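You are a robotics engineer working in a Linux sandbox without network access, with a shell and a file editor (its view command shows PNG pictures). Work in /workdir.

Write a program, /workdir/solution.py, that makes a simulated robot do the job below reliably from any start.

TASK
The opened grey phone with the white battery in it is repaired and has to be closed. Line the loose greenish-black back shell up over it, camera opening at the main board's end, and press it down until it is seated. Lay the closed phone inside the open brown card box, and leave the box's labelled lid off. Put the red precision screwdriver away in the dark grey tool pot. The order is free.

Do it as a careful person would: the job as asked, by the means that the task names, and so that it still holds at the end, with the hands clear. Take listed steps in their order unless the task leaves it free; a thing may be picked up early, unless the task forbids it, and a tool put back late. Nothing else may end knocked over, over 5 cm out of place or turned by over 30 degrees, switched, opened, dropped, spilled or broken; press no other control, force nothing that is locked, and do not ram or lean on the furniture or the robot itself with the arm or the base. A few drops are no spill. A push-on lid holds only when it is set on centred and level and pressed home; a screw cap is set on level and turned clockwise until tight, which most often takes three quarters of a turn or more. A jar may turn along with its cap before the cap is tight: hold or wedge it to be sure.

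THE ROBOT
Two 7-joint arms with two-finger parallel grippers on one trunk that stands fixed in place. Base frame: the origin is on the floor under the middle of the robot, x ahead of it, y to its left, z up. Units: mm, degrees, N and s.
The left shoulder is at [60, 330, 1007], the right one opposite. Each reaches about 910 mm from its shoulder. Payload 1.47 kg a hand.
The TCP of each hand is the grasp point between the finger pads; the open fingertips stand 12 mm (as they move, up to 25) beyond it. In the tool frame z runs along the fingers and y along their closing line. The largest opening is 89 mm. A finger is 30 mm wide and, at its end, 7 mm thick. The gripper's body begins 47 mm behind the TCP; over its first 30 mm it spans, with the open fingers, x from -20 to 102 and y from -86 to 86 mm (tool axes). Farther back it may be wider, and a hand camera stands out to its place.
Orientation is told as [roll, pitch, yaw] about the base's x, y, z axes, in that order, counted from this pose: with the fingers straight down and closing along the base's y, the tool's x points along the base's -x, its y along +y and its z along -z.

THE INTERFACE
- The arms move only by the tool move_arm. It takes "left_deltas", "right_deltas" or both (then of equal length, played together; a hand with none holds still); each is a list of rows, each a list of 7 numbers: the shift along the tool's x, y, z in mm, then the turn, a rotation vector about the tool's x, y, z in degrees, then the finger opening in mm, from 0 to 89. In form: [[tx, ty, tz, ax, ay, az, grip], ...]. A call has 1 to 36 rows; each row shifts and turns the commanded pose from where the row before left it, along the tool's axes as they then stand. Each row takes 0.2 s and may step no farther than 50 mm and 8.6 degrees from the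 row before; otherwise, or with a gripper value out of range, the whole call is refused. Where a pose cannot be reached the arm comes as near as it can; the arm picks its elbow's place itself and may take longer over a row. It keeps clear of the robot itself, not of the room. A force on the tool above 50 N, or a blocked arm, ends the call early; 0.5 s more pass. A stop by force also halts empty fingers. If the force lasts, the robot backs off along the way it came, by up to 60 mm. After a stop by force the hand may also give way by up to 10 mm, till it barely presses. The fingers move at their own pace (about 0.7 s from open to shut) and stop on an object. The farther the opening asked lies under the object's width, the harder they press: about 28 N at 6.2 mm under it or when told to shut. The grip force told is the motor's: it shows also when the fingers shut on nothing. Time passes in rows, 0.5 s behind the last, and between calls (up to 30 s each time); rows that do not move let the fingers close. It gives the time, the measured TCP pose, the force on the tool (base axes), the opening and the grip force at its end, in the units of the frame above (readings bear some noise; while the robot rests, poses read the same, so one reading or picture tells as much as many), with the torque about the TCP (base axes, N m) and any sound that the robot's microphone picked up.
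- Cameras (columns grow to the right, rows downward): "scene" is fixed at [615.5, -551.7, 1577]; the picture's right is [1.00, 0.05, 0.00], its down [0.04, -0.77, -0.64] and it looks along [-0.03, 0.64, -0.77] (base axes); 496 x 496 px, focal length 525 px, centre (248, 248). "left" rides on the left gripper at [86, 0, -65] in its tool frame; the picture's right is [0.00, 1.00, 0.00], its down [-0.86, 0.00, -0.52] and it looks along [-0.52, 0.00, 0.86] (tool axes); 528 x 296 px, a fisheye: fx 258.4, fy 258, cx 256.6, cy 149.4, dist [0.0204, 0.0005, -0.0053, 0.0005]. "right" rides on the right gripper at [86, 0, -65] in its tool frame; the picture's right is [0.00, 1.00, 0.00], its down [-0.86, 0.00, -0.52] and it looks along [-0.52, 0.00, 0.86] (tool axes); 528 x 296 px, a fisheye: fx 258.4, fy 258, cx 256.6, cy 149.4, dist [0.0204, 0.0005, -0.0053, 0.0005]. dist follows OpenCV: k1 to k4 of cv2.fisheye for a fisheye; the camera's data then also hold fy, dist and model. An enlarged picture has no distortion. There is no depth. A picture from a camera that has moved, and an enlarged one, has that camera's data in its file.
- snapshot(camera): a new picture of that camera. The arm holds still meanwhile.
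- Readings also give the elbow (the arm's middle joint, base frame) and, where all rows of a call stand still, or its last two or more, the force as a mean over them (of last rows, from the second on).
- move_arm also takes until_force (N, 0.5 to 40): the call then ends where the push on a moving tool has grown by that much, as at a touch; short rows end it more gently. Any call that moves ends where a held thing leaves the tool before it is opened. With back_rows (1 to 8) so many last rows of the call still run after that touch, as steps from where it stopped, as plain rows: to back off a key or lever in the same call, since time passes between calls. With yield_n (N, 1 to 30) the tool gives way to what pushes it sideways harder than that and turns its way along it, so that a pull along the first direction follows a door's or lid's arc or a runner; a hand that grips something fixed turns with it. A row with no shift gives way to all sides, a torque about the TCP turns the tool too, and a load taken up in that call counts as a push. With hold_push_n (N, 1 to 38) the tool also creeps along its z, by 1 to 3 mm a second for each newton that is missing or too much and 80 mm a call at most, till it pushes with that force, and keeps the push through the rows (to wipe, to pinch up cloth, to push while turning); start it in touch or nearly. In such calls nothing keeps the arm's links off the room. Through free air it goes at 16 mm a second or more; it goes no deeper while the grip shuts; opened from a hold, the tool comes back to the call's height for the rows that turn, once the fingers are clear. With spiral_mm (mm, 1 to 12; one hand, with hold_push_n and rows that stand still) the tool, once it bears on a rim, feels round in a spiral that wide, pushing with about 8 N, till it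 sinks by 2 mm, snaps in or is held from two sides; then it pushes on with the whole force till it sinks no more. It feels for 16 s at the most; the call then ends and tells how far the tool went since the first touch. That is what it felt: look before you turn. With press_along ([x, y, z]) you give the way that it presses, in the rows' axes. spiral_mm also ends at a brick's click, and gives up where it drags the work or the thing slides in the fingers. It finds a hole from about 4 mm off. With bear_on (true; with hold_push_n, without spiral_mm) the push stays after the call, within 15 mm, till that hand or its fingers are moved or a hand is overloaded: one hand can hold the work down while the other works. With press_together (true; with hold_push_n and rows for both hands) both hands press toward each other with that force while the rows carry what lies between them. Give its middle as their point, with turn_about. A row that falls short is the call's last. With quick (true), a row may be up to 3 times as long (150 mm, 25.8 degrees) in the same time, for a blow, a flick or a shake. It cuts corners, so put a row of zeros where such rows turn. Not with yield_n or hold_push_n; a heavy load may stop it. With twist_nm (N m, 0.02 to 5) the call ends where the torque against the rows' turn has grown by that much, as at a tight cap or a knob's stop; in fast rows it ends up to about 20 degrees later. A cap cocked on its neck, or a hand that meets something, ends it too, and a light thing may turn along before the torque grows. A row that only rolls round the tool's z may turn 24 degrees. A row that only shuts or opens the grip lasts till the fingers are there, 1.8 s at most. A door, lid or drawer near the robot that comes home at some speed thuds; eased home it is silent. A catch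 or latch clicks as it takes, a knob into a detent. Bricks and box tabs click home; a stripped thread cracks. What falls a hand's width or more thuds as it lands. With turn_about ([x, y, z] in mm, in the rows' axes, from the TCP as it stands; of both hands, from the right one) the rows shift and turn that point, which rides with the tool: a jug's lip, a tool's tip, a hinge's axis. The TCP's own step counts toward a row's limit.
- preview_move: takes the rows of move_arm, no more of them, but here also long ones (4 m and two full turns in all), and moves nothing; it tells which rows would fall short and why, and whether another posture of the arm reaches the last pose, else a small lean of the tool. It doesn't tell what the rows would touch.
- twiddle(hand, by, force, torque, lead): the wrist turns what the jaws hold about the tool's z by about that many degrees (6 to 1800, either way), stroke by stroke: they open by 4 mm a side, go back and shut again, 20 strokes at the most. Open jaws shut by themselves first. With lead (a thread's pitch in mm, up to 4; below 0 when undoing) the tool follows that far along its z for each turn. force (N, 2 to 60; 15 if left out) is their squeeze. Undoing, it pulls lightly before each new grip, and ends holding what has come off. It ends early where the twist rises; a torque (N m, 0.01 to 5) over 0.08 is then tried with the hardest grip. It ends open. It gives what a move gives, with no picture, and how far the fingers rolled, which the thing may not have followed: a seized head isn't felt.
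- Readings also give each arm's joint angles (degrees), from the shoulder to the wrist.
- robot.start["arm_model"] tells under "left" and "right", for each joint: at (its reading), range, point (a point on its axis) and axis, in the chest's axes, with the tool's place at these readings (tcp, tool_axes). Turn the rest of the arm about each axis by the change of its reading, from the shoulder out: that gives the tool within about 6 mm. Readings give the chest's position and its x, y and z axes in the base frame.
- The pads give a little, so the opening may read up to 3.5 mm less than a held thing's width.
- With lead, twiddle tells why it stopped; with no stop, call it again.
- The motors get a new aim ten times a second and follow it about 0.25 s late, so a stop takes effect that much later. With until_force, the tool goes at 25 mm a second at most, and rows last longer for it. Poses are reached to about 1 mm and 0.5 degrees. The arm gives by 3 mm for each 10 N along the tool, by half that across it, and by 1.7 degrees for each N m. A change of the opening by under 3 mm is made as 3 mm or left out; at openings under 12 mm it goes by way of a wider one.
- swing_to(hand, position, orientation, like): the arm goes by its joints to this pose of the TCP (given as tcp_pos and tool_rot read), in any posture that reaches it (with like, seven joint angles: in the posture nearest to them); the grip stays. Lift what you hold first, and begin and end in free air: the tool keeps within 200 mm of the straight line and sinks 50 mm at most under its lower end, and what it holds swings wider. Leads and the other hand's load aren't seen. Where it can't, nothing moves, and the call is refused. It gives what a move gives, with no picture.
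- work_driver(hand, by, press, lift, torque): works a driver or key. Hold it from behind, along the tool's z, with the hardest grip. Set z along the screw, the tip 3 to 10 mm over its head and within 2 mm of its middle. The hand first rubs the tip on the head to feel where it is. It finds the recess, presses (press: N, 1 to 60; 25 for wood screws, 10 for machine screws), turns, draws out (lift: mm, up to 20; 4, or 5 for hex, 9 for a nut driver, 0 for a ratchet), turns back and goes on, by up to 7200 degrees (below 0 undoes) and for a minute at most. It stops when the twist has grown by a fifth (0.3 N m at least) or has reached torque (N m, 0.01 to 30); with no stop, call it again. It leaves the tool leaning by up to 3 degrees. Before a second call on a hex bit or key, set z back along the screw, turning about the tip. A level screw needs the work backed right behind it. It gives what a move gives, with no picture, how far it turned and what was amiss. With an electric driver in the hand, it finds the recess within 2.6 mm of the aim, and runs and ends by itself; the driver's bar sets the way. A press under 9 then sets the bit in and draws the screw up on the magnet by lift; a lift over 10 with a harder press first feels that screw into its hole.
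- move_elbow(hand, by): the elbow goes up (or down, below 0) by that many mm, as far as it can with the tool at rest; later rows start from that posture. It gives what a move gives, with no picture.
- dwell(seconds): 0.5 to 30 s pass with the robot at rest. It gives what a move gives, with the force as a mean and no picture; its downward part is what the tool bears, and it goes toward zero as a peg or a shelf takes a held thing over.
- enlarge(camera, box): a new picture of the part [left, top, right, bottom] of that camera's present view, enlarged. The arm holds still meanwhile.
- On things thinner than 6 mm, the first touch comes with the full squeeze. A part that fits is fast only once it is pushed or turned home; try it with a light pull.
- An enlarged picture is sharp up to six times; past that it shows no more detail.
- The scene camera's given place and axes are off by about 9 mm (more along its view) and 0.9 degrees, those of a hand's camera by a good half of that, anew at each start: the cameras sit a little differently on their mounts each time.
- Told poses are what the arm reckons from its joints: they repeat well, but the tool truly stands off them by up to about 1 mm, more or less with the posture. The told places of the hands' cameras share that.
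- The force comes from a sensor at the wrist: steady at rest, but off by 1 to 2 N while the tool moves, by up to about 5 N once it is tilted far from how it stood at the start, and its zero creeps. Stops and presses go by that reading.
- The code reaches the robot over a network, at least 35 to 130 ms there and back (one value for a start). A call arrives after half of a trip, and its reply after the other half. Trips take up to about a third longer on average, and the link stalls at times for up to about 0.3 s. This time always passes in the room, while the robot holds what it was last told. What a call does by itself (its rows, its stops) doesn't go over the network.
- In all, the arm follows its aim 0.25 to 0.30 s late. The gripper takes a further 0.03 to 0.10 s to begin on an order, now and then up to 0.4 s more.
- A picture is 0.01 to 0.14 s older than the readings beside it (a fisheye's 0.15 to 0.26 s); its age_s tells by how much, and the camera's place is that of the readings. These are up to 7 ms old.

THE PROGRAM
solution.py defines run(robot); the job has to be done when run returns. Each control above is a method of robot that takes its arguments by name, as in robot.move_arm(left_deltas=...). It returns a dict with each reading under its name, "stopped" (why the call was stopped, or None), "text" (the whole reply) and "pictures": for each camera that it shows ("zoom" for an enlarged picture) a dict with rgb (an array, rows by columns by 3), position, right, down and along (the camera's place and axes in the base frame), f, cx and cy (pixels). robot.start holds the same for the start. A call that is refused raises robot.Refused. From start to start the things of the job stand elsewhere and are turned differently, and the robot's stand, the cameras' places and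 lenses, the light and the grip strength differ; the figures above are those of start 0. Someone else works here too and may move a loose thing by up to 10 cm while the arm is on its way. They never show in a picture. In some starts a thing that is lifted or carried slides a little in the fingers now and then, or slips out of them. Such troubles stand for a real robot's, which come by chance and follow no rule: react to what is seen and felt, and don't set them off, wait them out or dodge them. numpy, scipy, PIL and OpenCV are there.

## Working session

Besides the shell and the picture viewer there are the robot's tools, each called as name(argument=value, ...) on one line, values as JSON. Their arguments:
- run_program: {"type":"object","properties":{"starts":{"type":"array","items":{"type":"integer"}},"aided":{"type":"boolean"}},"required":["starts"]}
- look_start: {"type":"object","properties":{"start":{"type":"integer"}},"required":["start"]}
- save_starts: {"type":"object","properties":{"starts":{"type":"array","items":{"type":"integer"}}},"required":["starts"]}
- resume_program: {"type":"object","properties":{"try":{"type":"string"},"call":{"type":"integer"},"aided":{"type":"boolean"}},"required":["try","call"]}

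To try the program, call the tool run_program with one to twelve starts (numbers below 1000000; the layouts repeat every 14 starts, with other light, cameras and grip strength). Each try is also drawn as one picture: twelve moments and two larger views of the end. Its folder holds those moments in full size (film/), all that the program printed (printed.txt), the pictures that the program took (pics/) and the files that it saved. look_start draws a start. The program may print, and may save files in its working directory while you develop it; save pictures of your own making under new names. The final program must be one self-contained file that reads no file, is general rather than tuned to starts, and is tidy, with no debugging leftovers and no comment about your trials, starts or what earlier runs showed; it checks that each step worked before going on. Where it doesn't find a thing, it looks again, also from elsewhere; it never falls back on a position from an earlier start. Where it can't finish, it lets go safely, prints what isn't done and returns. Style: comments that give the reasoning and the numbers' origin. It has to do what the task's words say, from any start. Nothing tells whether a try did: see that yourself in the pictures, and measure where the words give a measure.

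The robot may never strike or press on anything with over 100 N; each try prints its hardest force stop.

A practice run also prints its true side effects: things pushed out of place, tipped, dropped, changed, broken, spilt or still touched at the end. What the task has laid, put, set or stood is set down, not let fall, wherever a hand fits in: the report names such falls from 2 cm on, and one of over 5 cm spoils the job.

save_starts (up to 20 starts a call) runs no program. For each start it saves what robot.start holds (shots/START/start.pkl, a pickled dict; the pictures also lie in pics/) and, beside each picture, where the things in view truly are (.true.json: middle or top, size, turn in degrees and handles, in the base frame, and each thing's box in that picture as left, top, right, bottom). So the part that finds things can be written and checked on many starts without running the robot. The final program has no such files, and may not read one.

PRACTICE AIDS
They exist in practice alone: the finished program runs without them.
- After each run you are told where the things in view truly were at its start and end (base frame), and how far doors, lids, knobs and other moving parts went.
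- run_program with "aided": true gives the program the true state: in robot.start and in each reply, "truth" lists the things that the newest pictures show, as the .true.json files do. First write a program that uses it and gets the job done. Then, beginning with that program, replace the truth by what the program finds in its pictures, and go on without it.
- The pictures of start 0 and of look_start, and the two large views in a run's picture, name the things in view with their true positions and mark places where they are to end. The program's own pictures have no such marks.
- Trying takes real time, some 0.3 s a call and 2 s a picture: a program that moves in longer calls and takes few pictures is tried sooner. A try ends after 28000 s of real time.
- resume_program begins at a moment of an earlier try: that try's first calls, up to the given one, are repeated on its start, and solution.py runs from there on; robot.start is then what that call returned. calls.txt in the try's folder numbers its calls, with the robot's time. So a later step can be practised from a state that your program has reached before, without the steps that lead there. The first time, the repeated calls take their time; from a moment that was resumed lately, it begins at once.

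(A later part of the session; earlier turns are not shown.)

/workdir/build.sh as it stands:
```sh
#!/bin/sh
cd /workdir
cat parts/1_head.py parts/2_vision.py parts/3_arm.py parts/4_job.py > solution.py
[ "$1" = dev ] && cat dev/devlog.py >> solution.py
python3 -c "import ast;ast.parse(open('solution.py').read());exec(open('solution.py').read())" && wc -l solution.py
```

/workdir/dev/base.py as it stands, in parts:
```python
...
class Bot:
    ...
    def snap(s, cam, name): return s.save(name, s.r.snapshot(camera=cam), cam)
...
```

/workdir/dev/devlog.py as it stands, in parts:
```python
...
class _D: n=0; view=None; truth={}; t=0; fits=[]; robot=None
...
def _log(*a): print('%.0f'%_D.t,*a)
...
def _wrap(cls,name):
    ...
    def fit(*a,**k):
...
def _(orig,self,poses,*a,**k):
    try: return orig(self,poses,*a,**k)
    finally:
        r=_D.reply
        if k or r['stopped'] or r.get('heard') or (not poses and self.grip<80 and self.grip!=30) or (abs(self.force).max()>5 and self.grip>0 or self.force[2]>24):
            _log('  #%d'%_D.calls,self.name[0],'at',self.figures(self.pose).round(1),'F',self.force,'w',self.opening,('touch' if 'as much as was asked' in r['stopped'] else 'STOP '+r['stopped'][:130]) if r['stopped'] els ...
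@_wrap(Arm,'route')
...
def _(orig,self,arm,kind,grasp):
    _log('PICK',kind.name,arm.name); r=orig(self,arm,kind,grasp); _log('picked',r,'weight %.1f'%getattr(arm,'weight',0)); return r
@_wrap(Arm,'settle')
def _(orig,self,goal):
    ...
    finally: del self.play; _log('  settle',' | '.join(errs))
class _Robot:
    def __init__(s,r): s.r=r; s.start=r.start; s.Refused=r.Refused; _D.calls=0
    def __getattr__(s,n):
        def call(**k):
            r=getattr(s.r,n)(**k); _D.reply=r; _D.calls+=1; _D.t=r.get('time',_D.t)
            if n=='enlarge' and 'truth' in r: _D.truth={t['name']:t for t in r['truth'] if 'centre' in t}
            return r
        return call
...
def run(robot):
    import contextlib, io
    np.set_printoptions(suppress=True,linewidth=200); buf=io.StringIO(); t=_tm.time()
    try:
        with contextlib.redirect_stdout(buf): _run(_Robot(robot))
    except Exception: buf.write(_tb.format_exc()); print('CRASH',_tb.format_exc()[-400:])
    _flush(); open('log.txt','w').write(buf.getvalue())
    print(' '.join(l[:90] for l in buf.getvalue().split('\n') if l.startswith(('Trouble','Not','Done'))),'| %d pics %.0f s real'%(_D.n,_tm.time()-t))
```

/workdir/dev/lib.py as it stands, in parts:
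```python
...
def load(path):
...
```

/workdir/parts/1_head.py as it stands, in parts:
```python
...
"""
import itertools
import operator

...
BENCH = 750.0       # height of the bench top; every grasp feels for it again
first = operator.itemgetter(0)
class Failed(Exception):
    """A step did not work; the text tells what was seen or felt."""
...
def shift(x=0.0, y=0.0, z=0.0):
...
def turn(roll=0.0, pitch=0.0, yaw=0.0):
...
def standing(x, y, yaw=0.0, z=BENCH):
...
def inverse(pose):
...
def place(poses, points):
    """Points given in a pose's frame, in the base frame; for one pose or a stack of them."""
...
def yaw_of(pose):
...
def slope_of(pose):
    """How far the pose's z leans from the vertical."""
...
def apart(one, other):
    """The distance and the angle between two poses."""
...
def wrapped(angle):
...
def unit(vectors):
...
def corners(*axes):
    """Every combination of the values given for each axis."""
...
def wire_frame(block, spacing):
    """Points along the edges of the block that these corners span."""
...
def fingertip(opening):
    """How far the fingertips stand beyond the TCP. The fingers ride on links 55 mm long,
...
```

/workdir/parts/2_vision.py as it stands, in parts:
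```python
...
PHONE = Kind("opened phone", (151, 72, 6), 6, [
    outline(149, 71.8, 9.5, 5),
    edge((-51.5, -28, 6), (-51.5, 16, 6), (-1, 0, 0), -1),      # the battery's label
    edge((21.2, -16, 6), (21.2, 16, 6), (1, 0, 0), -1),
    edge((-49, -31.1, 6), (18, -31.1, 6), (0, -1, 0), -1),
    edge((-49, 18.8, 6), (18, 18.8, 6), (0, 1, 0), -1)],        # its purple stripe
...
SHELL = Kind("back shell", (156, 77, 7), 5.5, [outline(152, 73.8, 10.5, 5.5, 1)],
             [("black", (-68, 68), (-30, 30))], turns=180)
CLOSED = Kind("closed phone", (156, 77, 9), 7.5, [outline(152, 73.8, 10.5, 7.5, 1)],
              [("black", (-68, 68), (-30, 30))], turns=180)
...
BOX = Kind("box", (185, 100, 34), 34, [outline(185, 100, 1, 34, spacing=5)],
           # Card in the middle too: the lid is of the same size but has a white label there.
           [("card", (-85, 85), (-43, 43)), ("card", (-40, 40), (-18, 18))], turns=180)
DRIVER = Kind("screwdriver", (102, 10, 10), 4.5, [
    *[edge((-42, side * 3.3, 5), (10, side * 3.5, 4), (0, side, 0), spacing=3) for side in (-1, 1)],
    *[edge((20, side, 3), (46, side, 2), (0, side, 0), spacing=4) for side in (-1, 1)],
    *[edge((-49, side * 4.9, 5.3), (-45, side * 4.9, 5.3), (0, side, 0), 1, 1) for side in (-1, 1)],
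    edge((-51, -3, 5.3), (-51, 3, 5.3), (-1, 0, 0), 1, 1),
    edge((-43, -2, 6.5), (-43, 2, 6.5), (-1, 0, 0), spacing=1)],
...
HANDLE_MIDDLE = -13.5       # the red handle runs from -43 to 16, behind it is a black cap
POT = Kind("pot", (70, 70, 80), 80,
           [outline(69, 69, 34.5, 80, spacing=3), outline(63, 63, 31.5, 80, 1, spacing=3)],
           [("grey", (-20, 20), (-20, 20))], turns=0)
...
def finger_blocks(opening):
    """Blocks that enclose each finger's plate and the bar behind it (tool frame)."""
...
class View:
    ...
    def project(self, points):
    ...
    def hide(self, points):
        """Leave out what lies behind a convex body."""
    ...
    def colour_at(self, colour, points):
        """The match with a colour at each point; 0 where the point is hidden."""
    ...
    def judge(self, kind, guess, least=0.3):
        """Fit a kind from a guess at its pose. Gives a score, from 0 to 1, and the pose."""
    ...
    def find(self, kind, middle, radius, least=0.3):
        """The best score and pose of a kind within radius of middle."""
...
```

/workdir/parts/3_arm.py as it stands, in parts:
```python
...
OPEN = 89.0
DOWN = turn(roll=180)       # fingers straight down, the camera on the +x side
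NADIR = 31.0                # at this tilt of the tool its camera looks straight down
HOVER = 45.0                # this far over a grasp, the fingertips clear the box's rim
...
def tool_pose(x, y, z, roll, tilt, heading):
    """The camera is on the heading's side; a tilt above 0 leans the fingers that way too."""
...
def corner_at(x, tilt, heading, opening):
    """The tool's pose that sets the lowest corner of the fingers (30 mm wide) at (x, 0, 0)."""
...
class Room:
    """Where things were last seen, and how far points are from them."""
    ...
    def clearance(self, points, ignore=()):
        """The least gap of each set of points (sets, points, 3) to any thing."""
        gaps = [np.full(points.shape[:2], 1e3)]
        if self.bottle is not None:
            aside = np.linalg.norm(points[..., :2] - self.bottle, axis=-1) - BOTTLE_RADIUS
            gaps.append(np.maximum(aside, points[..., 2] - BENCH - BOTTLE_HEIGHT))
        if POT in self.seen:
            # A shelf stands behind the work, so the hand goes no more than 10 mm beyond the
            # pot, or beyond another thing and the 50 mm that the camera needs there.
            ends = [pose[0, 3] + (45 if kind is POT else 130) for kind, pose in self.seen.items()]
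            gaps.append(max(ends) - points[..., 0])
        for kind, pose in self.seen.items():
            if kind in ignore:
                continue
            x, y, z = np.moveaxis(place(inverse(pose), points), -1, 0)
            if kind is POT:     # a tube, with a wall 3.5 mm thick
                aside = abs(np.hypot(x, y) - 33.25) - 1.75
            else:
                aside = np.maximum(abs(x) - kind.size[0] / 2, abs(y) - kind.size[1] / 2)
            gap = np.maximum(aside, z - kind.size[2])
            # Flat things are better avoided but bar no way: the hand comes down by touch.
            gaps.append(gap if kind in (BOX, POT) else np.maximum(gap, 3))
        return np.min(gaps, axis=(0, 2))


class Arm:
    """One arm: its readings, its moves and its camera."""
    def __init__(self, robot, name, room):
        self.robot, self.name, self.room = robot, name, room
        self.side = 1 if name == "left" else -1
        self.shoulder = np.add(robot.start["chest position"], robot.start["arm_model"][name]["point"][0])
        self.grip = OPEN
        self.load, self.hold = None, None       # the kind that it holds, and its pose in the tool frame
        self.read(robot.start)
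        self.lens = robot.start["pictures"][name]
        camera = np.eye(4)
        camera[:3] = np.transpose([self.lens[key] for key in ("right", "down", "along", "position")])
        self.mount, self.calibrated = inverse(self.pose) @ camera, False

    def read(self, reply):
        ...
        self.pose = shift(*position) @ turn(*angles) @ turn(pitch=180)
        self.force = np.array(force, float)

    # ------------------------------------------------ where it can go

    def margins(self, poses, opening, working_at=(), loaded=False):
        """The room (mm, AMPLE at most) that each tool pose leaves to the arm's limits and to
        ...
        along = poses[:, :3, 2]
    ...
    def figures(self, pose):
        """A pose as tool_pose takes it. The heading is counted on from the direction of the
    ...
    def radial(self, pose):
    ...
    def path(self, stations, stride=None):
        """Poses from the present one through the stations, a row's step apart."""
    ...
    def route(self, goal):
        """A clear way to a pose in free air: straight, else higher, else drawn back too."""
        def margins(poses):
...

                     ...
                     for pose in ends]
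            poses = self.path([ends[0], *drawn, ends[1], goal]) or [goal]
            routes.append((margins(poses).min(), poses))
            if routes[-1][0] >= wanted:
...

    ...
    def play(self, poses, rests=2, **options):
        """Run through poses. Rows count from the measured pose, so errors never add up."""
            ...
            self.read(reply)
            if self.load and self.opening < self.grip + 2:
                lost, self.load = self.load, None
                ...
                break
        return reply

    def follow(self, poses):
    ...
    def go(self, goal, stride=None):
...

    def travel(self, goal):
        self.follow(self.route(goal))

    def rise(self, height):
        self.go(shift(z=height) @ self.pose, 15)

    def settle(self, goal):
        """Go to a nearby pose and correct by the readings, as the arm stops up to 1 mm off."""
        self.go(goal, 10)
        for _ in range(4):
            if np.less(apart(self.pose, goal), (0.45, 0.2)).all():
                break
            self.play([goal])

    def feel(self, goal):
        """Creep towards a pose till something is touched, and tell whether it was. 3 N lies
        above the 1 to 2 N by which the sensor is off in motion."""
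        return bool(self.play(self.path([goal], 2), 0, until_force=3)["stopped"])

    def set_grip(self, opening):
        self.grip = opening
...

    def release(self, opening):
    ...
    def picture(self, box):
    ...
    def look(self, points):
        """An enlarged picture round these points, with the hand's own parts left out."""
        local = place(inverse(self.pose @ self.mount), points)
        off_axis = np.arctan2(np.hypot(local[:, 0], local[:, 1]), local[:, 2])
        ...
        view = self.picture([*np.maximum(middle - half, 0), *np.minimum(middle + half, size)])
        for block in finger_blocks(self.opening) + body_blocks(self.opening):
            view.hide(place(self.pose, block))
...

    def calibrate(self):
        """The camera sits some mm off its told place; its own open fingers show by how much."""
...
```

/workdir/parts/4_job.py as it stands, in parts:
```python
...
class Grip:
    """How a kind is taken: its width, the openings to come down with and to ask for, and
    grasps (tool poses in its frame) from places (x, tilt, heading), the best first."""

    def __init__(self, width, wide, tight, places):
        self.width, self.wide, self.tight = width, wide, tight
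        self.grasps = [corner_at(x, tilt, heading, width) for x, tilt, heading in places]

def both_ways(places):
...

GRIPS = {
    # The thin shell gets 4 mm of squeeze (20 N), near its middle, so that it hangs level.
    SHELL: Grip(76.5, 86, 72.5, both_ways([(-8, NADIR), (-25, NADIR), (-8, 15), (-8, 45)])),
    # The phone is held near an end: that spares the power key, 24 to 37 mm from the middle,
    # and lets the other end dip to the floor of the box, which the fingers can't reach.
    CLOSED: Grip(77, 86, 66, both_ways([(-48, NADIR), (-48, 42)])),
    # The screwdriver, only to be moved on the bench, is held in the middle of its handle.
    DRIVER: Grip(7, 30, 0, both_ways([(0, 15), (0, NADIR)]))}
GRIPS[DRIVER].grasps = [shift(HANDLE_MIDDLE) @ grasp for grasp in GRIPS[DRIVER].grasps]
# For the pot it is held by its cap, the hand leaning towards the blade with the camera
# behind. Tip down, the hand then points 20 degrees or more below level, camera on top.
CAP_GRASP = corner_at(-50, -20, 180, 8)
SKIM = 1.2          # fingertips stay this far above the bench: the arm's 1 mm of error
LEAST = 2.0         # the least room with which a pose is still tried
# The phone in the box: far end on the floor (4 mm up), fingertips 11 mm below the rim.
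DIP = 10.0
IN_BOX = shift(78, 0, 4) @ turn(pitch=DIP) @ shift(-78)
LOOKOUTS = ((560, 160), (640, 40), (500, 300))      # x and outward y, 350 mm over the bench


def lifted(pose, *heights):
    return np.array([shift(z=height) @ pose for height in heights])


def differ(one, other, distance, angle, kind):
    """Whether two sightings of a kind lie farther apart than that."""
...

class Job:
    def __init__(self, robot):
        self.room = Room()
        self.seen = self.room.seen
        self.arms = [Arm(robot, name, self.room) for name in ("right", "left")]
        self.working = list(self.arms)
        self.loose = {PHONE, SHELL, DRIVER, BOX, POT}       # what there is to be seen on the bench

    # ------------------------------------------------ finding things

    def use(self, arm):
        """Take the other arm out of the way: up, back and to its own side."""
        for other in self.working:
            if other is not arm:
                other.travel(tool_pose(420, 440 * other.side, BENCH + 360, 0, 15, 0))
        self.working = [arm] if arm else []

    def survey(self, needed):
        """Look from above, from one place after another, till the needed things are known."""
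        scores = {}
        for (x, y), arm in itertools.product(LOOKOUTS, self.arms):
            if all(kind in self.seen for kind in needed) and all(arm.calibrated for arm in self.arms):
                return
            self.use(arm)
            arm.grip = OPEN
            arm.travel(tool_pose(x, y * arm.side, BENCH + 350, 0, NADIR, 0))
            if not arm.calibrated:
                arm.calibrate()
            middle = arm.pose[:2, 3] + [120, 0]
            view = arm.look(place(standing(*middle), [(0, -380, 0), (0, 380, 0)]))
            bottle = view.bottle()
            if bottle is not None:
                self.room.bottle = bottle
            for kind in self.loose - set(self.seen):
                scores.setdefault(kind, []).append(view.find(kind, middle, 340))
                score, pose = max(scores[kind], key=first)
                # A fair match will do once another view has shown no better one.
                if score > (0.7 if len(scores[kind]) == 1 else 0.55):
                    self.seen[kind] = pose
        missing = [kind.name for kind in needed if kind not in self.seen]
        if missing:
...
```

```bash
cd /workdir; cp -r parts parts_v1; python3 - <<'E'
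p='parts/3_arm.py'; s=open(p).read()
def sub(a,b):
    global s
    assert s.count(a)==1,(s.count(a),a); s=s.replace(a,b)
def between(a,b,new):
    global s
    i=s.index(a); j=s.index(b,i); s=s[:i]+new+s[j:]
sub('''            # A shelf stands behind the work, so the hand goes no more than 10 mm beyond the
            # pot, or beyond another thing and the 50 mm that the camera needs there.
''','''            # A shelf stands behind the work, so the hand stays within 45 mm beyond the pot's
            # middle, or 130 mm beyond another thing's (half its length, and the camera).
''')
sub('''        self.read(robot.start)
''','''        self.read(robot.start)
        self.free_height = self.pose[2, 3]      # where its last way through free air ended
''')
sub('''        self.force = np.array(force, float)
''','''        self.force = np.array(reply.get(f"{self.name}_mean force", force), float)
''')
sub('''            poses = self.path([ends[0], *drawn, ends[1], goal]) or [goal]
''','''            if apart(*ends)[1] > 90:
                # A wide turn is made with the fingers down. Swung round while they point along
                # the forearm, the wrist would roll over and lose much of its reach.
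                middle = shift(*(drawn[0] + drawn[1])[:3, 3] / 2)
                if max(slope_of(pose @ DOWN) for pose in ends) > 40:
                    drawn.insert(1, middle @ tool_pose(0, 0, 0, 0, 15, self.radial(middle)))
            poses = self.path([ends[0], *drawn, ends[1], goal]) or [goal]
''')
between("            if self.load and self.opening < self.grip + 2:","        return reply",'''            stopped = reply["stopped"] or ""
            if self.load and (self.opening < self.grip + 2 or "left the tool" in stopped):
                lost, self.load = self.load, None
                del self.room.seen[lost]
                raise Failed(f"the {lost.name} has left the fingers")
            if "as much as was asked" in stopped:       # the touch that until_force waits for
                break
            if stopped:
                raise Failed(stopped)
''')
between("    def travel(self, goal):","    def set_grip(",'''    def travel(self, goal):
        self.follow(self.route(goal))
        self.free_height = goal[2, 3]

    def withdraw(self):
        """Straight up again to the height from which it came down."""
        self.go(shift(z=max(self.free_height - self.pose[2, 3], 0)) @ self.pose, 15)

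    def touch_down(self, goal, beyond=8):
        """Come down on a pose, and a little beyond, till something is touched. Gives the height
        over the pose at which it stopped. The last 10 mm go slowly, as a stop takes 0.25 s;
        3 N lies above the 1 to 2 N by which the sensor is off in motion."""
        for height, stride in ((10, 3.5), (-beyond, 1.5)):
            if self.play(self.path([shift(z=height) @ goal], stride), 0, until_force=3)["stopped"]:
                break
        return self.pose[2, 3] - goal[2, 3]

''')
between("        local = place(inverse(self.pose @ self.mount), points)","        for block in finger_blocks(self.opening) + body",'''        local = unit(place(inverse(self.pose @ self.mount), points))
        slopes = local[:, :2] / np.maximum(local[:, 2:], 0.45)      # an enlargement ends at 65 degrees
        # A fisheye's radius grows with the angle; its distortion adds under 3 per cent.
        focal, size = self.lens["f"], np.array(self.lens["rgb"].shape[1::-1])
        limit = np.tan(size / 2 / focal)
        inside = np.clip(slopes, -0.8 * limit, 0.8 * limit)
        middle = (inside.min(0) + inside.max(0)) / 2
        # An enlargement is square, so a box that is cut short by the picture's edge still does.
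        half = np.minimum(max(abs(slopes - middle).max(), 0.1), limit - abs(middle) * [0, 1])
        box = [self.lens["cx"], self.lens["cy"]] + focal * np.arctan([middle - half, middle + half])
        view = self.picture(np.clip(box, 0, size).ravel())
''')
open(p,'w').write(s)

p='parts/4_job.py'; s=open(p).read()
between("GRIPS = {","def lifted(",'''GRIPS = {
    # The thin shell gets 4 mm of squeeze (20 N), near its middle, so that it hangs level.
    SHELL: Grip(76.5, 86, 72.5, both_ways([(-8, NADIR), (-25, NADIR), (-8, 15), (-8, 45)])),
    # The phone is held off its middle, so that its far end can dip to the floor of the box,
    # which the fingers can't reach. Its power key lies 24 to 37 mm towards the head, and the
    # fingers cover 13 mm ahead of their corner: from that end, they hold it farther out.
    CLOSED: Grip(77, 86, 66, [(-26, NADIR, 0), (-26, 42, 0), (53, NADIR, 180), (53, 42, 180)]),
    # The screwdriver, only to be moved on the bench, is held in the middle of its handle.
    DRIVER: Grip(7, 30, 0, both_ways([(-12, 5), (-12, 15), (-5, NADIR)]), HANDLE_MIDDLE)}
# For the pot it is held by its cap, the hand leaning towards the blade with the camera
# behind. Tip down, the hand then points 20 degrees or more below level, camera on top.
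CAP_GRASP = corner_at(-50, -20, 180, 8)
SKIM = 0.3          # the things are thin, so the fingertips shut just above the bench
LEAST = 2.0         # the least room with which a grasp is still tried
# The phone in the box: its far end on the floor (4 mm up) and 10 mm from the wall. At a dip
# of 12 degrees the bars behind the fingers, which don't fit in, stay just above the rim.
IN_BOX = shift(80, 0, 4) @ turn(pitch=12) @ shift(-78)
LOOKOUTS = ((560, 160), (640, 40), (500, 300))      # x and outward y, 350 mm over the bench
TRIES = 8


''')
sub('''    grasps (tool poses in its frame) from places (x, tilt, heading), the best first."""

    def __init__(self, width, wide, tight, places):''','''    grasps (tool poses in its frame) from places (x from middle, tilt, heading), the best first."""

    def __init__(self, width, wide, tight, places, middle=0.0):''')
sub("corner_at(x, tilt, heading, width) for x","corner_at(middle + x, tilt, heading, width) for x")
between("def differ(","class Job:",'''def differ(one, other, distance, angle):
    """Whether two sightings of a thing lie farther apart than that."""
    return np.linalg.norm((one - other)[:2, 3]) > distance or abs(wrapped(yaw_of(one) - yaw_of(other))) > angle


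''')
s=s[:s.index("class Job:")]+'''class Job:
    def __init__(self, robot):
        self.troubles = (Failed, robot.Refused)
        self.room = Room()
        self.seen = self.room.seen
        self.arms = [Arm(robot, name, self.room) for name in ("right", "left")]
        self.working = list(self.arms)
        self.loose = {PHONE, SHELL, DRIVER, BOX, POT}       # what there is to be seen on the bench

    # ------------------------------------------------ finding things

    def use(self, arm):
        """Take the other arm out of the way: up, back and to its own side."""
        for other in self.working:
            if other is not arm:
                other.travel(tool_pose(420, 440 * other.side, BENCH + 360, 0, 15, 0))
        self.working = [arm] if arm else []

    def survey(self, *needed):
        """Look from above with each hand, from one place after another, till the needed things
        are known. Things in full view score 0.65 or more, look-alikes 0.55 at most."""
        for x, y in LOOKOUTS:
            if all(kind in self.seen for kind in needed) and all(arm.calibrated for arm in self.arms):
                break
            sightings = {kind: [] for kind in self.loose - set(self.seen)}
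            for arm in reversed(self.arms):
                self.use(arm)
                arm.grip = OPEN
                arm.travel(tool_pose(x, y * arm.side, BENCH + 350, 0, NADIR, 0))
                if not arm.calibrated:
                    arm.calibrate()
                middle = arm.pose[:2, 3] + [120, 0]
                view = arm.look(place(standing(*middle), [(0, -380, 0), (0, 380, 0)]))
                bottle = view.bottle()
                if bottle is not None:
                    self.room.bottle = bottle
                for kind, found in sightings.items():
                    found.append(view.find(kind, middle, 340, 0.9))
            for kind, found in sightings.items():
                score, pose = max(found, key=first)
                if score > 0.58:
                    self.seen[kind] = pose
        missing = [kind.name for kind in needed if kind not in self.seen]
        if missing:
            raise Failed(f"can't find the {' or the '.join(missing)}")

    def look_at(self, arm, kind, border=15):
        """A picture of a thing's last place. What the hand holds is measured in it, then left out."""
        outline = (kind.hull + border * np.sign(kind.hull)) * [1, 1, 0] + [0, 0, kind.level]
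        points = place(self.seen[kind], outline)
        if arm.load in (SHELL, CLOSED):
            view = arm.look(np.vstack([points, arm.load_corners()]))
            self.measure_hold(arm, view)
        else:
            view = arm.look(points)
        if arm.load:
            view.hide(arm.load_corners())
        return view

    def measure_hold(self, arm, view):
        """A flat thing may slide along the fingers, and tips easily about their closing line."""
        fits, pinch = [], shift(-15, 0, fingertip(arm.opening))
        for slide, tip in itertools.product((0, -12, 12), (0, -8, 8, -16, 16, -25, 25)):
            guess = arm.pose @ pinch @ turn(pitch=tip) @ inverse(pinch) @ arm.hold @ shift(slide)
            fits.append(view.fit(arm.load.edges, guess, (6, 2, 4, 2, 8, 2), 4))
            if fits[-1][0] > 0.75:
                break
        support, pose = max(fits, key=first)
        if support < 0.45:
            raise Failed(f"can't make out the {arm.load.name} in the fingers")
        arm.hold = inverse(arm.pose) @ pose

    def measure_swing(self, arm):
        """The screwdriver may swing about its cap; where its red ends tells by how much."""
        view = arm.look(arm.load_corners())
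        holds = np.array([arm.hold @ shift(-47, 0, 5) @ turn(pitch=angle) @ shift(47, 0, -5)
                          for angle in range(-14, 21, 2)])
        handle, blade = (view.colour_at("red", place(arm.pose @ holds, corners(np.linspace(*xs, 9), [-1, 0, 1], [4])))
                         for xs in ((-12, 12), (22, 46)))
        scores = handle.mean(1) - blade.mean(1)
        if scores.max() < 0.45:
            raise Failed("the screwdriver isn't straight in the fingers")
        arm.hold = holds[scores.argmax()]

    def relocate(self, arm, kind):
        """See a thing again where it was, else within the 10 cm that someone may have moved
        it. Tells whether it is still about where it was."""
        before = self.seen[kind]
        score, pose = self.look_at(arm, kind).judge(kind, before)
        if score < 0.75:
            wider = self.look_at(arm, kind, 110).find(kind, before[:2, 3], 130)
            score, pose = max((score + 0.03, pose), wider, key=first)
        if score < 0.58:
            del self.seen[kind]
            raise Failed(f"the {kind.name} is no longer where it was seen")
        self.seen[kind] = pose
        return not differ(pose, before, 10, 5)

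    def confirm(self, arm, kind):
        """Measure a thing once more from close by, where the hand hides much of it. Tells
        whether it has stayed in its place."""
        before = self.seen[kind]
        support, pose = self.look_at(arm, kind, 8).fit(kind.edges, before, (3, 2, 2, 0, 0, 1), 3, 0.15)
        if support < 0.55 or differ(pose, before, 6, 3):
            return False
        self.seen[kind] = pose
        return True

    # ------------------------------------------------ taking things up and setting them down

    def margin_at(self, arm, kind, poses, grasp):
        """The room for a grasp, and for hovering over it, at each of the thing's poses."""
        tools = np.reshape(poses, (-1, 4, 4)) @ grasp
        return np.minimum(arm.margins(tools, GRIPS[kind].wide, [kind]),
                          arm.margins(shift(z=HOVER) @ tools, OPEN, [kind]))

    def take(self, kind, grasps, ease):
        """Pick a thing up with an arm and a grasp that also suit its goal; ease(arm, grasp)
        tells the room there. If none suits both, it is first moved to where one does."""
        options = [(ease(arm, grasp), arm, grasp) for arm in self.arms for grasp in grasps]
        most = max(options, key=first)[0]
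        # The blocks that stand for the hand are some 6 mm too large at their corners.
        if most < -6:
            raise Failed(f"no hand can bring the {kind.name} to its place")
        options = [(arm, grasp) for room, arm, grasp in options if room >= min(most - 1, 5)]
        for _ in range(TRIES):
            # Of grasps with 8 mm of room or more, the one listed first is taken.
            margin, arm, grasp = max(((min(8, *self.margin_at(arm, kind, self.seen[kind], grasp)), arm, grasp)
                                      for arm, grasp in options), key=first)
            if margin < LEAST:
                self.relay(kind, options)
            elif self.pick(arm, kind, grasp):
                return arm
        raise Failed(f"the {kind.name} doesn't lie still within reach")

    def relay(self, kind, takers):
        """Move a thing to the nearest free spot at which one of the takers can grasp it."""
        here = self.seen[kind]
        steps = np.arange(-150, 151, 30)
        spots = np.array([standing(*here[:2, 3] + (dx, dy), yaw)
                          for dx, dy, yaw in corners(steps, steps, np.arange(0, 360, 20))])
        # Only what lies behind the middle of some thing is known to be bench.
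        front = min(pose[0, 3] for pose in self.seen.values())
        outlines = place(spots, wire_frame(kind.hull * [1, 1, 0], 15))
        spots = spots[(self.room.clearance(outlines, [kind]) > 20) & (outlines[..., 0].min(1) >= front)]
        taking = np.max([self.margin_at(arm, kind, spots, grasp) for arm, grasp in takers], axis=0)
        spots, taking = spots[taking > LEAST], taking[taking > LEAST]
        # 1 mm of room is worth as much as a way that is 50 mm shorter.
        cost = abs(place(spots, kind.hull) - place(here, kind.hull)).sum(2).mean(1) / 50
        plans = []
        for arm, grasp in itertools.product(self.arms, GRIPS[kind].grasps):
            room = self.margin_at(arm, kind, here, grasp)[0]
            if room > LEAST and len(spots):
                rooms = np.minimum(np.minimum(taking, room + 5), self.margin_at(arm, kind, spots, grasp))
                best = np.argmax(np.where(rooms > LEAST, rooms - cost, -np.inf))
                if rooms[best] > LEAST:
                    plans.append((rooms[best] - cost[best], arm, grasp, spots[best]))
        if not plans:
            raise Failed(f"no hand can move the {kind.name} to where it can be taken")
        _, arm, grasp, spot = max(plans, key=first)
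        if self.pick(arm, kind, grasp):
            self.set_down(arm, spot)

    def pick(self, arm, kind, grasp):
        """Grasp and lift a thing. False if it has been moved, so that the plan is stale."""
        grip = GRIPS[kind]
        self.use(arm)
        arm.grip = OPEN
        arm.travel(shift(z=HOVER) @ self.seen[kind] @ grasp)
        if not self.relocate(arm, kind):
            return False
        arm.set_grip(grip.wide)
        pose, empty = self.seen[kind], arm.force
        arm.touch_down(shift(z=max(BENCH - pose[2, 3], -8)) @ pose @ grasp, 10)
        level = place(arm.pose, np.vstack(finger_blocks(arm.opening)))[:, 2].min()
        # A finger that stops 4 mm above the thing's foot has landed on something.
        if level > max(BENCH, pose[2, 3]) + 4:
            arm.withdraw()
            return False
        # The fingers grow longer as they shut. A thing that lies on another is gripped at its own height.
        arm.go(shift(z=max(level + SKIM - pose[2, 3], -2.5)) @ pose @ grasp)
        if not self.confirm(arm, kind):
            arm.withdraw()
            return False
        arm.set_grip(grip.tight)
        if abs(arm.opening - grip.width) > 4 or arm.opening < grip.tight + 2:
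            shut = arm.opening
            arm.set_grip(grip.wide)
            raise Failed(f"the fingers shut to {shut} mm, not on the {kind.name}")
        # The fingers have centred and squared it; along them it lies as seen.
        along = (grasp @ inverse(arm.pose) @ self.seen[kind])[0, 3]
        arm.load, arm.hold = kind, inverse(grasp) @ shift(along, 0, -SKIM)
        arm.go(shift(z=25) @ arm.pose, 8)
        if kind is not DRIVER:
            self.measure_hold(arm, arm.look(arm.load_corners()))
            if slope_of(arm.pose @ arm.hold) > 6:
                raise Failed(f"the {kind.name} sags in the fingers")
            self.weigh(arm, empty)
        return True

    def weigh(self, arm, empty):
        """Only a seated shell brings the phone along: together they weigh 1.8 N, the shell 0.3 N."""
        arm.set_grip(arm.grip)
        kind = arm.load
        closed = empty[2] - arm.force[2] > 1.0
        if closed != (kind is CLOSED):
            self.set_down(arm, self.seen[kind])
            self.note_closed(closed)
            raise Failed(f"the shell {'is seated already' if closed else 'came off the phone'}")

    def note_closed(self, closed):
        before, after = ((SHELL, PHONE), (CLOSED,)) if closed else ((CLOSED,), (SHELL, PHONE))
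        pose = self.seen[before[0]]
        for kind in before:
            self.seen.pop(kind, None)
        self.seen.update(dict.fromkeys(after, standing(*pose[:2, 3], yaw_of(pose))))
        self.loose = self.loose.difference(before).union(after)

    def set_down(self, arm, pose):
        arm.travel(shift(z=25) @ pose @ inverse(arm.hold))
        arm.touch_down(pose @ inverse(arm.hold))
        self.let_go(arm, pose)

    def let_go(self, arm, pose):
        """Open the fingers on a thing that stands at this pose, and lift them clear of it."""
        self.seen[arm.load] = pose
        arm.release(GRIPS[arm.load].wide)
        arm.go(shift(z=HOVER) @ arm.pose, 15)

    def line_up(self, arm, kind, goal, far, near):
        """Bring the held thing over another and measure both in the same pictures, so that
        the camera's errors cancel: from afar, where more of the other shows, and then from
        near. far and near are (mm back, mm up); goal() gives the held thing's aim."""
        def station(back, up):
            tool = goal() @ inverse(arm.hold)
            return shift(*-back * unit(tool[:2, 0]), up) @ tool

        for _ in range(TRIES):
            arm.travel(station(*far))
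            if self.relocate(arm, kind):
                arm.go(station(*near), 10)
                if self.confirm(arm, kind):
                    return
                arm.withdraw()
        raise Failed(f"can't line the {arm.load.name} up with the {kind.name}")

    def clear_away(self):
        """Put back whatever is held, failing that right below, and take the hands away."""
        def put_back(arm):
            if arm.load:
                self.set_down(arm, self.seen[arm.load])

        def put_below(arm):
            if arm.load:
                arm.touch_down(shift(z=BENCH - arm.load_corners()[:, 2].min()) @ arm.pose)
                self.let_go(arm, arm.pose @ arm.hold)

        for arm in self.working:
            for move in (Arm.withdraw, put_back, put_below):
                with contextlib.suppress(*self.troubles):
                    move(arm)
        with contextlib.suppress(*self.troubles):
            self.use(None)

    # ------------------------------------------------ the shell

    def close_phone(self):
        self.survey(PHONE, SHELL)
        arm = self.take(SHELL, GRIPS[SHELL].grasps,
                        lambda arm, grasp: arm.margins(lifted(self.seen[PHONE] @ grasp, 4, HOVER), OPEN, [PHONE]).min())
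        self.line_up(arm, PHONE, lambda: self.seen[PHONE], (100, 26), (35, 16))
        # The shell's rim guides it home from 1.5 mm off; it then lies 3.5 mm up.
        arm.touch_down(self.seen[PHONE] @ inverse(arm.hold), 3)
        self.let_go(arm, shift(z=3.5) @ self.seen[PHONE])
        if not self.relocate(arm, SHELL):
            raise Failed("the shell didn't stay on the phone")
        self.press()
        self.note_closed(True)

    def press(self):
        """Press the middle of the shell with shut fingers till its clips snap."""
        top = shift(*self.seen[SHELL][:2, 3], BENCH + 10.5)
        # The more upright the hand, the less the wrist gives way.
        options = [(arm, top @ corner_at(0, tilt, arm.radial(top), 0)) for tilt in range(8, 57, 4) for arm in self.arms]
        _, arm, goal = max(((min(8, *arm.margins(lifted(goal, 0, 25), 0, [SHELL, PHONE])), arm, goal)
                            for arm, goal in options), key=first)
        self.use(arm)
        arm.set_grip(0)
        arm.travel(shift(z=25) @ goal)
        empty, pushed, snapped = arm.force, np.zeros(3), False
        if abs(arm.touch_down(goal)) > 5:
            raise Failed("the shell isn't felt at its height")
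        # A stretched arm also gives sideways, which would drag the phone; so the aim goes down
        # by 2 mm at a time, and aside by 0.5 mm for each N that is felt that way.
        try:
            while not snapped:
                force = arm.force - empty
                if force[2] > 44 or pushed[2] < -60:
                    raise Failed("the shell doesn't snap")
                step = np.clip(0.5 * force * [1, 1, 0], -2, 2) - [0, 0, 2]
                pushed += step
                snapped = "snap" in str(arm.play([shift(*step) @ arm.pose]).get("heard"))
        finally:
            arm.play([shift(*-pushed * share) @ arm.pose for share in (0.25, 0.5, 0.75, 1)])
        arm.go(shift(z=HOVER) @ goal, 15)

    # ------------------------------------------------ the box

    def box_phone(self):
        def ways(arm, grasp):
            """The room at the box, and the phone's pose in it, for both ways round."""
            forward = turn(yaw=0 if grasp[0, 0] > 0 else 180)
            goals = [self.seen[BOX] @ turn(yaw=yaw) @ IN_BOX @ forward for yaw in (0, 180)]
            return [(arm.margins(lifted(goal @ grasp, 0, 42), 79, [BOX, CLOSED]).min(), goal) for goal in goals]

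        def goal():
            return max(ways(arm, inverse(arm.hold)), key=first)[1]

        self.survey(CLOSED, BOX)
        if not self.lies_in_box():
            arm = self.take(CLOSED, GRIPS[CLOSED].grasps, lambda arm, grasp: max(ways(arm, grasp), key=first)[0])
            # Straight above the box, three sides of its rim show round the phone.
            self.line_up(arm, BOX, goal, (0, 42), (0, 16))
            aim = goal()
            if arm.touch_down(aim @ inverse(arm.hold)) > 7 or not self.confirm(arm, BOX):
                raise Failed("the phone doesn't go down into the box")
            # The box is 95 mm wide inside and each finger 7 mm thick: they may open to 79 mm.
            arm.release(78.5)
            self.seen[CLOSED] = standing(*aim[:2, 3], yaw_of(aim), BENCH + 4)
            arm.go(shift(z=60) @ arm.pose, 10)
            self.relocate(arm, CLOSED)
            if not self.lies_in_box():
                raise Failed("the phone doesn't lie in the box")
        del self.seen[CLOSED]
        self.loose -= {CLOSED, BOX}

    def lies_in_box(self):
        """The phone's outline is within the box's, and it isn't up on the rim."""
        hull = place(inverse(self.seen[BOX]) @ self.seen[CLOSED], CLOSED.hull)
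        return (abs(hull).max(0) < BOX.size * [0.5, 0.5, 0.75] + 3).all()

    # ------------------------------------------------ the pot

    def insertion(self, arm, grasp):
        """The room and the tool's pose for the best way to stand the screwdriver in the pot, tip
        on the floor (3 mm up). Leaning it moves the hand off the bottle or brings it in reach."""
        pot = self.seen[POT]
        # Headings of the hand, leans, ways of leaning, and whether the shaft passes the rim
        # (34 mm above its middle) as far out as it may: 22 mm, 6 mm clear of the wall.
        ways = corners(np.arange(-64, 65, 4), (4, 11, 18, 26), np.arange(-120, 121, 20), (0, 1))
        tools = np.array([standing(*pot[:2, 3], heading + way)
                          @ shift(out * (22 - 34 * np.tan(np.radians(lean))), 0, 3 + 43 * np.cos(np.radians(lean)))
                          @ turn(pitch=lean) @ turn(0, 90, 180 - way) @ shift(-8, 0, -4) @ grasp
                          for heading, lean, way, out in ways])
        # The fingers may meet the rim when the tip still has 12 mm to go.
        rooms = np.min([arm.margins(shift(z=height) @ tools, 16, [DRIVER]) for height in (12, OVER_POT)], axis=0)
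        # With room enough, the hand points along the arm and the cap leans away from it.
        best = np.argmax(rooms - abs(ways - [arm.radial(pot), 18, 0, 0]) @ [0.02, 0.05, 0.01, 2])
        return rooms[best], tools[best]

    def stow_driver(self):
        def before(tool):
            """From right above the pot the fingers hide it; from 90 mm farther back they don't."""
            return shift(*-90 * unit(tool[:2, 2]), OVER_POT) @ tool

        self.survey(DRIVER, POT)
        arm = self.take(DRIVER, [CAP_GRASP], lambda arm, grasp: self.insertion(arm, grasp)[0])
        for _ in range(TRIES):
            arm.travel(before(self.insertion(arm, inverse(arm.hold))[1]))
            self.measure_swing(arm)
            if self.relocate(arm, POT):
                break
        else:
            raise Failed("the pot doesn't stand still")
        _, tool = self.insertion(arm, inverse(arm.hold))
        arm.travel(shift(z=OVER_POT) @ tool)
        if arm.touch_down(tool, 10) > 18:
            raise Failed("the screwdriver doesn't go down into the pot")
        arm.release(16)
        del self.seen[DRIVER]
        arm.withdraw()
        # Its cap hides the handle if it points at the camera, but not from two places.
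        lookouts = before(tool) @ np.array([shift(y=aside) for aside in (-80, 80)])
        for lookout in (before(tool), lookouts[arm.margins(lookouts, arm.grip).argmax()]):
            arm.travel(lookout)
            if self.red_in_pot(arm):
                self.loose.remove(DRIVER)
                return
        raise Failed("the screwdriver doesn't show in the pot")

    def red_in_pot(self, arm):
        """Whether 30 square mm of red, a tenth of the handle, show in the pot's mouth."""
        view = self.look_at(arm, POT)
        mouth = corners(range(-31, 32), range(-31, 32), [POT.level])
        mouth = place(self.seen[POT], mouth[np.hypot(*mouth.T[:2]) < 32])
        return (view.colour_at("red", mouth) > 0.5).sum() > 30


def run(robot):
    job = Job(robot)
    # Each step is due as long as its thing lies loose.
    steps = {SHELL: ("close the phone", job.close_phone),
             CLOSED: ("lay the closed phone in the box", job.box_phone),
             DRIVER: ("put the screwdriver in the pot", job.stow_driver)}
    failures = dict.fromkeys(steps, 0)
    while due := [kind for kind in steps if kind in job.loose and failures[kind] < TRIES]:
        name, step = steps[due[0]]
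        try:
            step()
            print(f"Done: {name}.")
        except job.troubles as trouble:
            print(f"Trouble ({name}): {trouble}.")
            failures[due[0]] += 1
            job.clear_away()
    job.clear_away()
    for kind, (name, _) in steps.items():
        if kind in job.loose or kind is CLOSED and SHELL in job.loose:
            print(f"Not done: {name}.")
'''
sub("TRIES = 8\n","OVER_POT = 95.0     # lifted by this, the screwdriver's tip is 18 mm above the pot's rim\nTRIES = 8\n")
open(p,'w').write(s)

p='parts/3_arm.py'; s=open(p).read()
sub('''    # ------------------------------------------------ where it can go
''','''    def load_corners(self):
        return place(self.pose @ self.hold, self.load.hull)

    # ------------------------------------------------ where it can go
''')
open(p,'w').write(s)
p='parts/1_head.py'; s=open(p).read()
sub("import itertools\n","import contextlib\nimport itertools\n")
open(p,'w').write(s)

p='dev/devlog.py'; s=open(p).read()
between("@_wrap(Arm,'settle')","class _Robot:",'''@_wrap(Arm,'touch_down')
def _(orig,self,goal,*a):
    r=orig(self,goal,*a); _log('  #%d touch'%_D.calls,'off',(self.figures(self.pose)-self.figures(goal)).round(1),'z %.1f'%self.pose[2,3],'stopped' if _D.reply['stopped'] else 'NO TOUCH'); return r
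@_wrap(Arm,'travel')
def _(orig,self,goal):
    try: return orig(self,goal)
    finally:
        if slope_of(goal@DOWN)>46 or abs(_D.reply.get(self.name+'_joint angles',[0]*7)[4])>70: _log('   joints',np.round(_D.reply.get(self.name+'_joint angles',0)))
@_wrap(Arm,'look')
def _(orig,self,points):
    v=orig(self,points); u=v.project(points); out=max((-u).max(),(u-528).max())
    if 3<out and v.focal>130: _log('   v%d uncovered by %.0f px f %.0f'%(v.n,out,v.focal))
    return v
@_wrap(Job,'weigh')
def _(orig,self,arm,empty):
    try: orig(self,arm,empty)
    finally: _log('  weight %.2f'%(empty[2]-arm.force[2]))
@_wrap(Job,'measure_swing')
def _(orig,self,arm):
    h=arm.hold; orig(self,arm); _log('  swing %.0f'%apart(h,arm.hold)[1])
@_wrap(Job,'red_in_pot')
def _(orig,self,arm):
    r=orig(self,arm); _log('  red',r); return r
@_wrap(Arm,'set_grip')
def _(orig,self,opening):
    orig(self,opening)
    if opening in (0,66,72.5) and not self.load: _log('  #%d grip'%_D.calls,self.opening,'tips z %.1f'%place(self.pose,np.vstack(finger_blocks(self.opening)))[:,2].min(),'Fz %.1f'%self.force[2])
''')
sub("_log('picked',r,'weight %.1f'%getattr(arm,'weight',0))","_log('picked',r)")
between("        if k or r['stopped']","            _log('  #%d'%_D.calls","        if (r['stopped'] and 'as much as was asked' not in r['stopped']) or r.get('heard') or (abs(self.force).max()>5 and self.grip>0 or self.force[2]>27):\n")
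open(p,'w').write(s)
E
./build.sh dev; cat dev/tp.py
```

```text
1248 solution.py
import pickle,time,sys
for p in ('1_head','2_vision','3_arm','4_job'): exec(open(f'/workdir/parts/{p}.py').read())
np.set_printoptions(suppress=True,linewidth=200)
L=[((765,-129),(511,153,84),(874,151)),((815,-29),(671,194,30),(845,226)),((815,-79),(534,-79,-81),(853,157)),((765,-79),(609,73,-136),(869,178)),((765,-129),(514,94,84),(762,96)),((765,-79),(565,93,-61),(753,131)),((765,-79),(515,224,173),(784,199)),((765,-129),(555,185,-96),(822,124)),((765,-79),(548,266,1),(905,324)),((815,-79),(685,171,78),(918,175)),((765,-79),(560,150,0),(903,297)),((765,-129),(619,100,89),(804,170)),((715,-79),(495,34,17),(697,138)),((765,-79),(484,141,-94),(767,216))]
class R: start=pickle.load(open('/workdir/shots/0/start.pkl','rb'))
def mk(i):
    ph,bx,pot=L[i]; ph=np.array(ph); j=Job(R)
    j.seen.update({PHONE:standing(*ph),SHELL:standing(*ph+[-125,-141]),DRIVER:standing(*ph+[-171,-42],94),BOX:standing(*bx),POT:standing(*pot)}); j.room.bottle=ph+[23,408.]
    def pick(arm,kind,grasp):
        print('   pick',kind.name,arm.name,arm.figures(j.seen[kind]@grasp).round(),'m %.0f'%j.margin_at(arm,kind,j.seen[kind],grasp)[0],end=';'); arm.load=kind; arm.hold=inverse(grasp); return True
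    def sd(arm,pose): print(' -> put',pose[:2,3].round(),round(yaw_of(pose)),end=';'); j.seen[arm.load]=pose; arm.load=None
    j.pick=pick; j.set_down=sd; return j
if __name__=='__main__':
  for i in (map(int,sys.argv[1:]) if sys.argv[1:] else range(14)):
    j=mk(i); print(i,end=''); t=time.time()
    try:
        a=j.take(SHELL,GRIPS[SHELL].grasps,lambda arm,g:arm.margins(lifted(j.seen[PHONE]@g,4,HOVER),OPEN,[PHONE]).min()); print(' phone m %.0f'%j.margin_at(a,SHELL,j.seen[PHONE],inverse(a.hold))[0],end=''); a.load=None
        j.seen[CLOSED]=j.seen.pop(PHONE); del j.seen[SHELL]
        def ways(arm,grasp):
            forward = turn(yaw=0 if grasp[0, 0] > 0 else 180)
            goals = [j.seen[BOX] @ turn(yaw=yaw) @ IN_BOX @ forward for yaw in (0, 180)]
            return [(arm.margins(lifted(goal @ grasp, 0, 30), 79, [BOX, CLOSED]).min(), goal) for goal in goals]
        a=j.take(CLOSED,GRIPS[CLOSED].grasps,lambda arm,g:max(ways(arm,g),key=first)[0]); m,g=max(ways(a,inverse(a.hold)),key=first); print(' box m %.0f'%m,a.figures(g@inverse(a.hold)).round()); a.load=None; del j.seen[CLOSED]
        a=j.take(DRIVER,[CAP_GRASP],lambda arm,g:j.insertion(arm,g)[0]); m,p=j.insertion(a,CAP_GRASP); print(' pot m %.0f'%m,a.figures(p@CAP_GRASP).round(),'%.0fs'%(time.time()-t))
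    except Failed as e: print(' FAILED',e)
```

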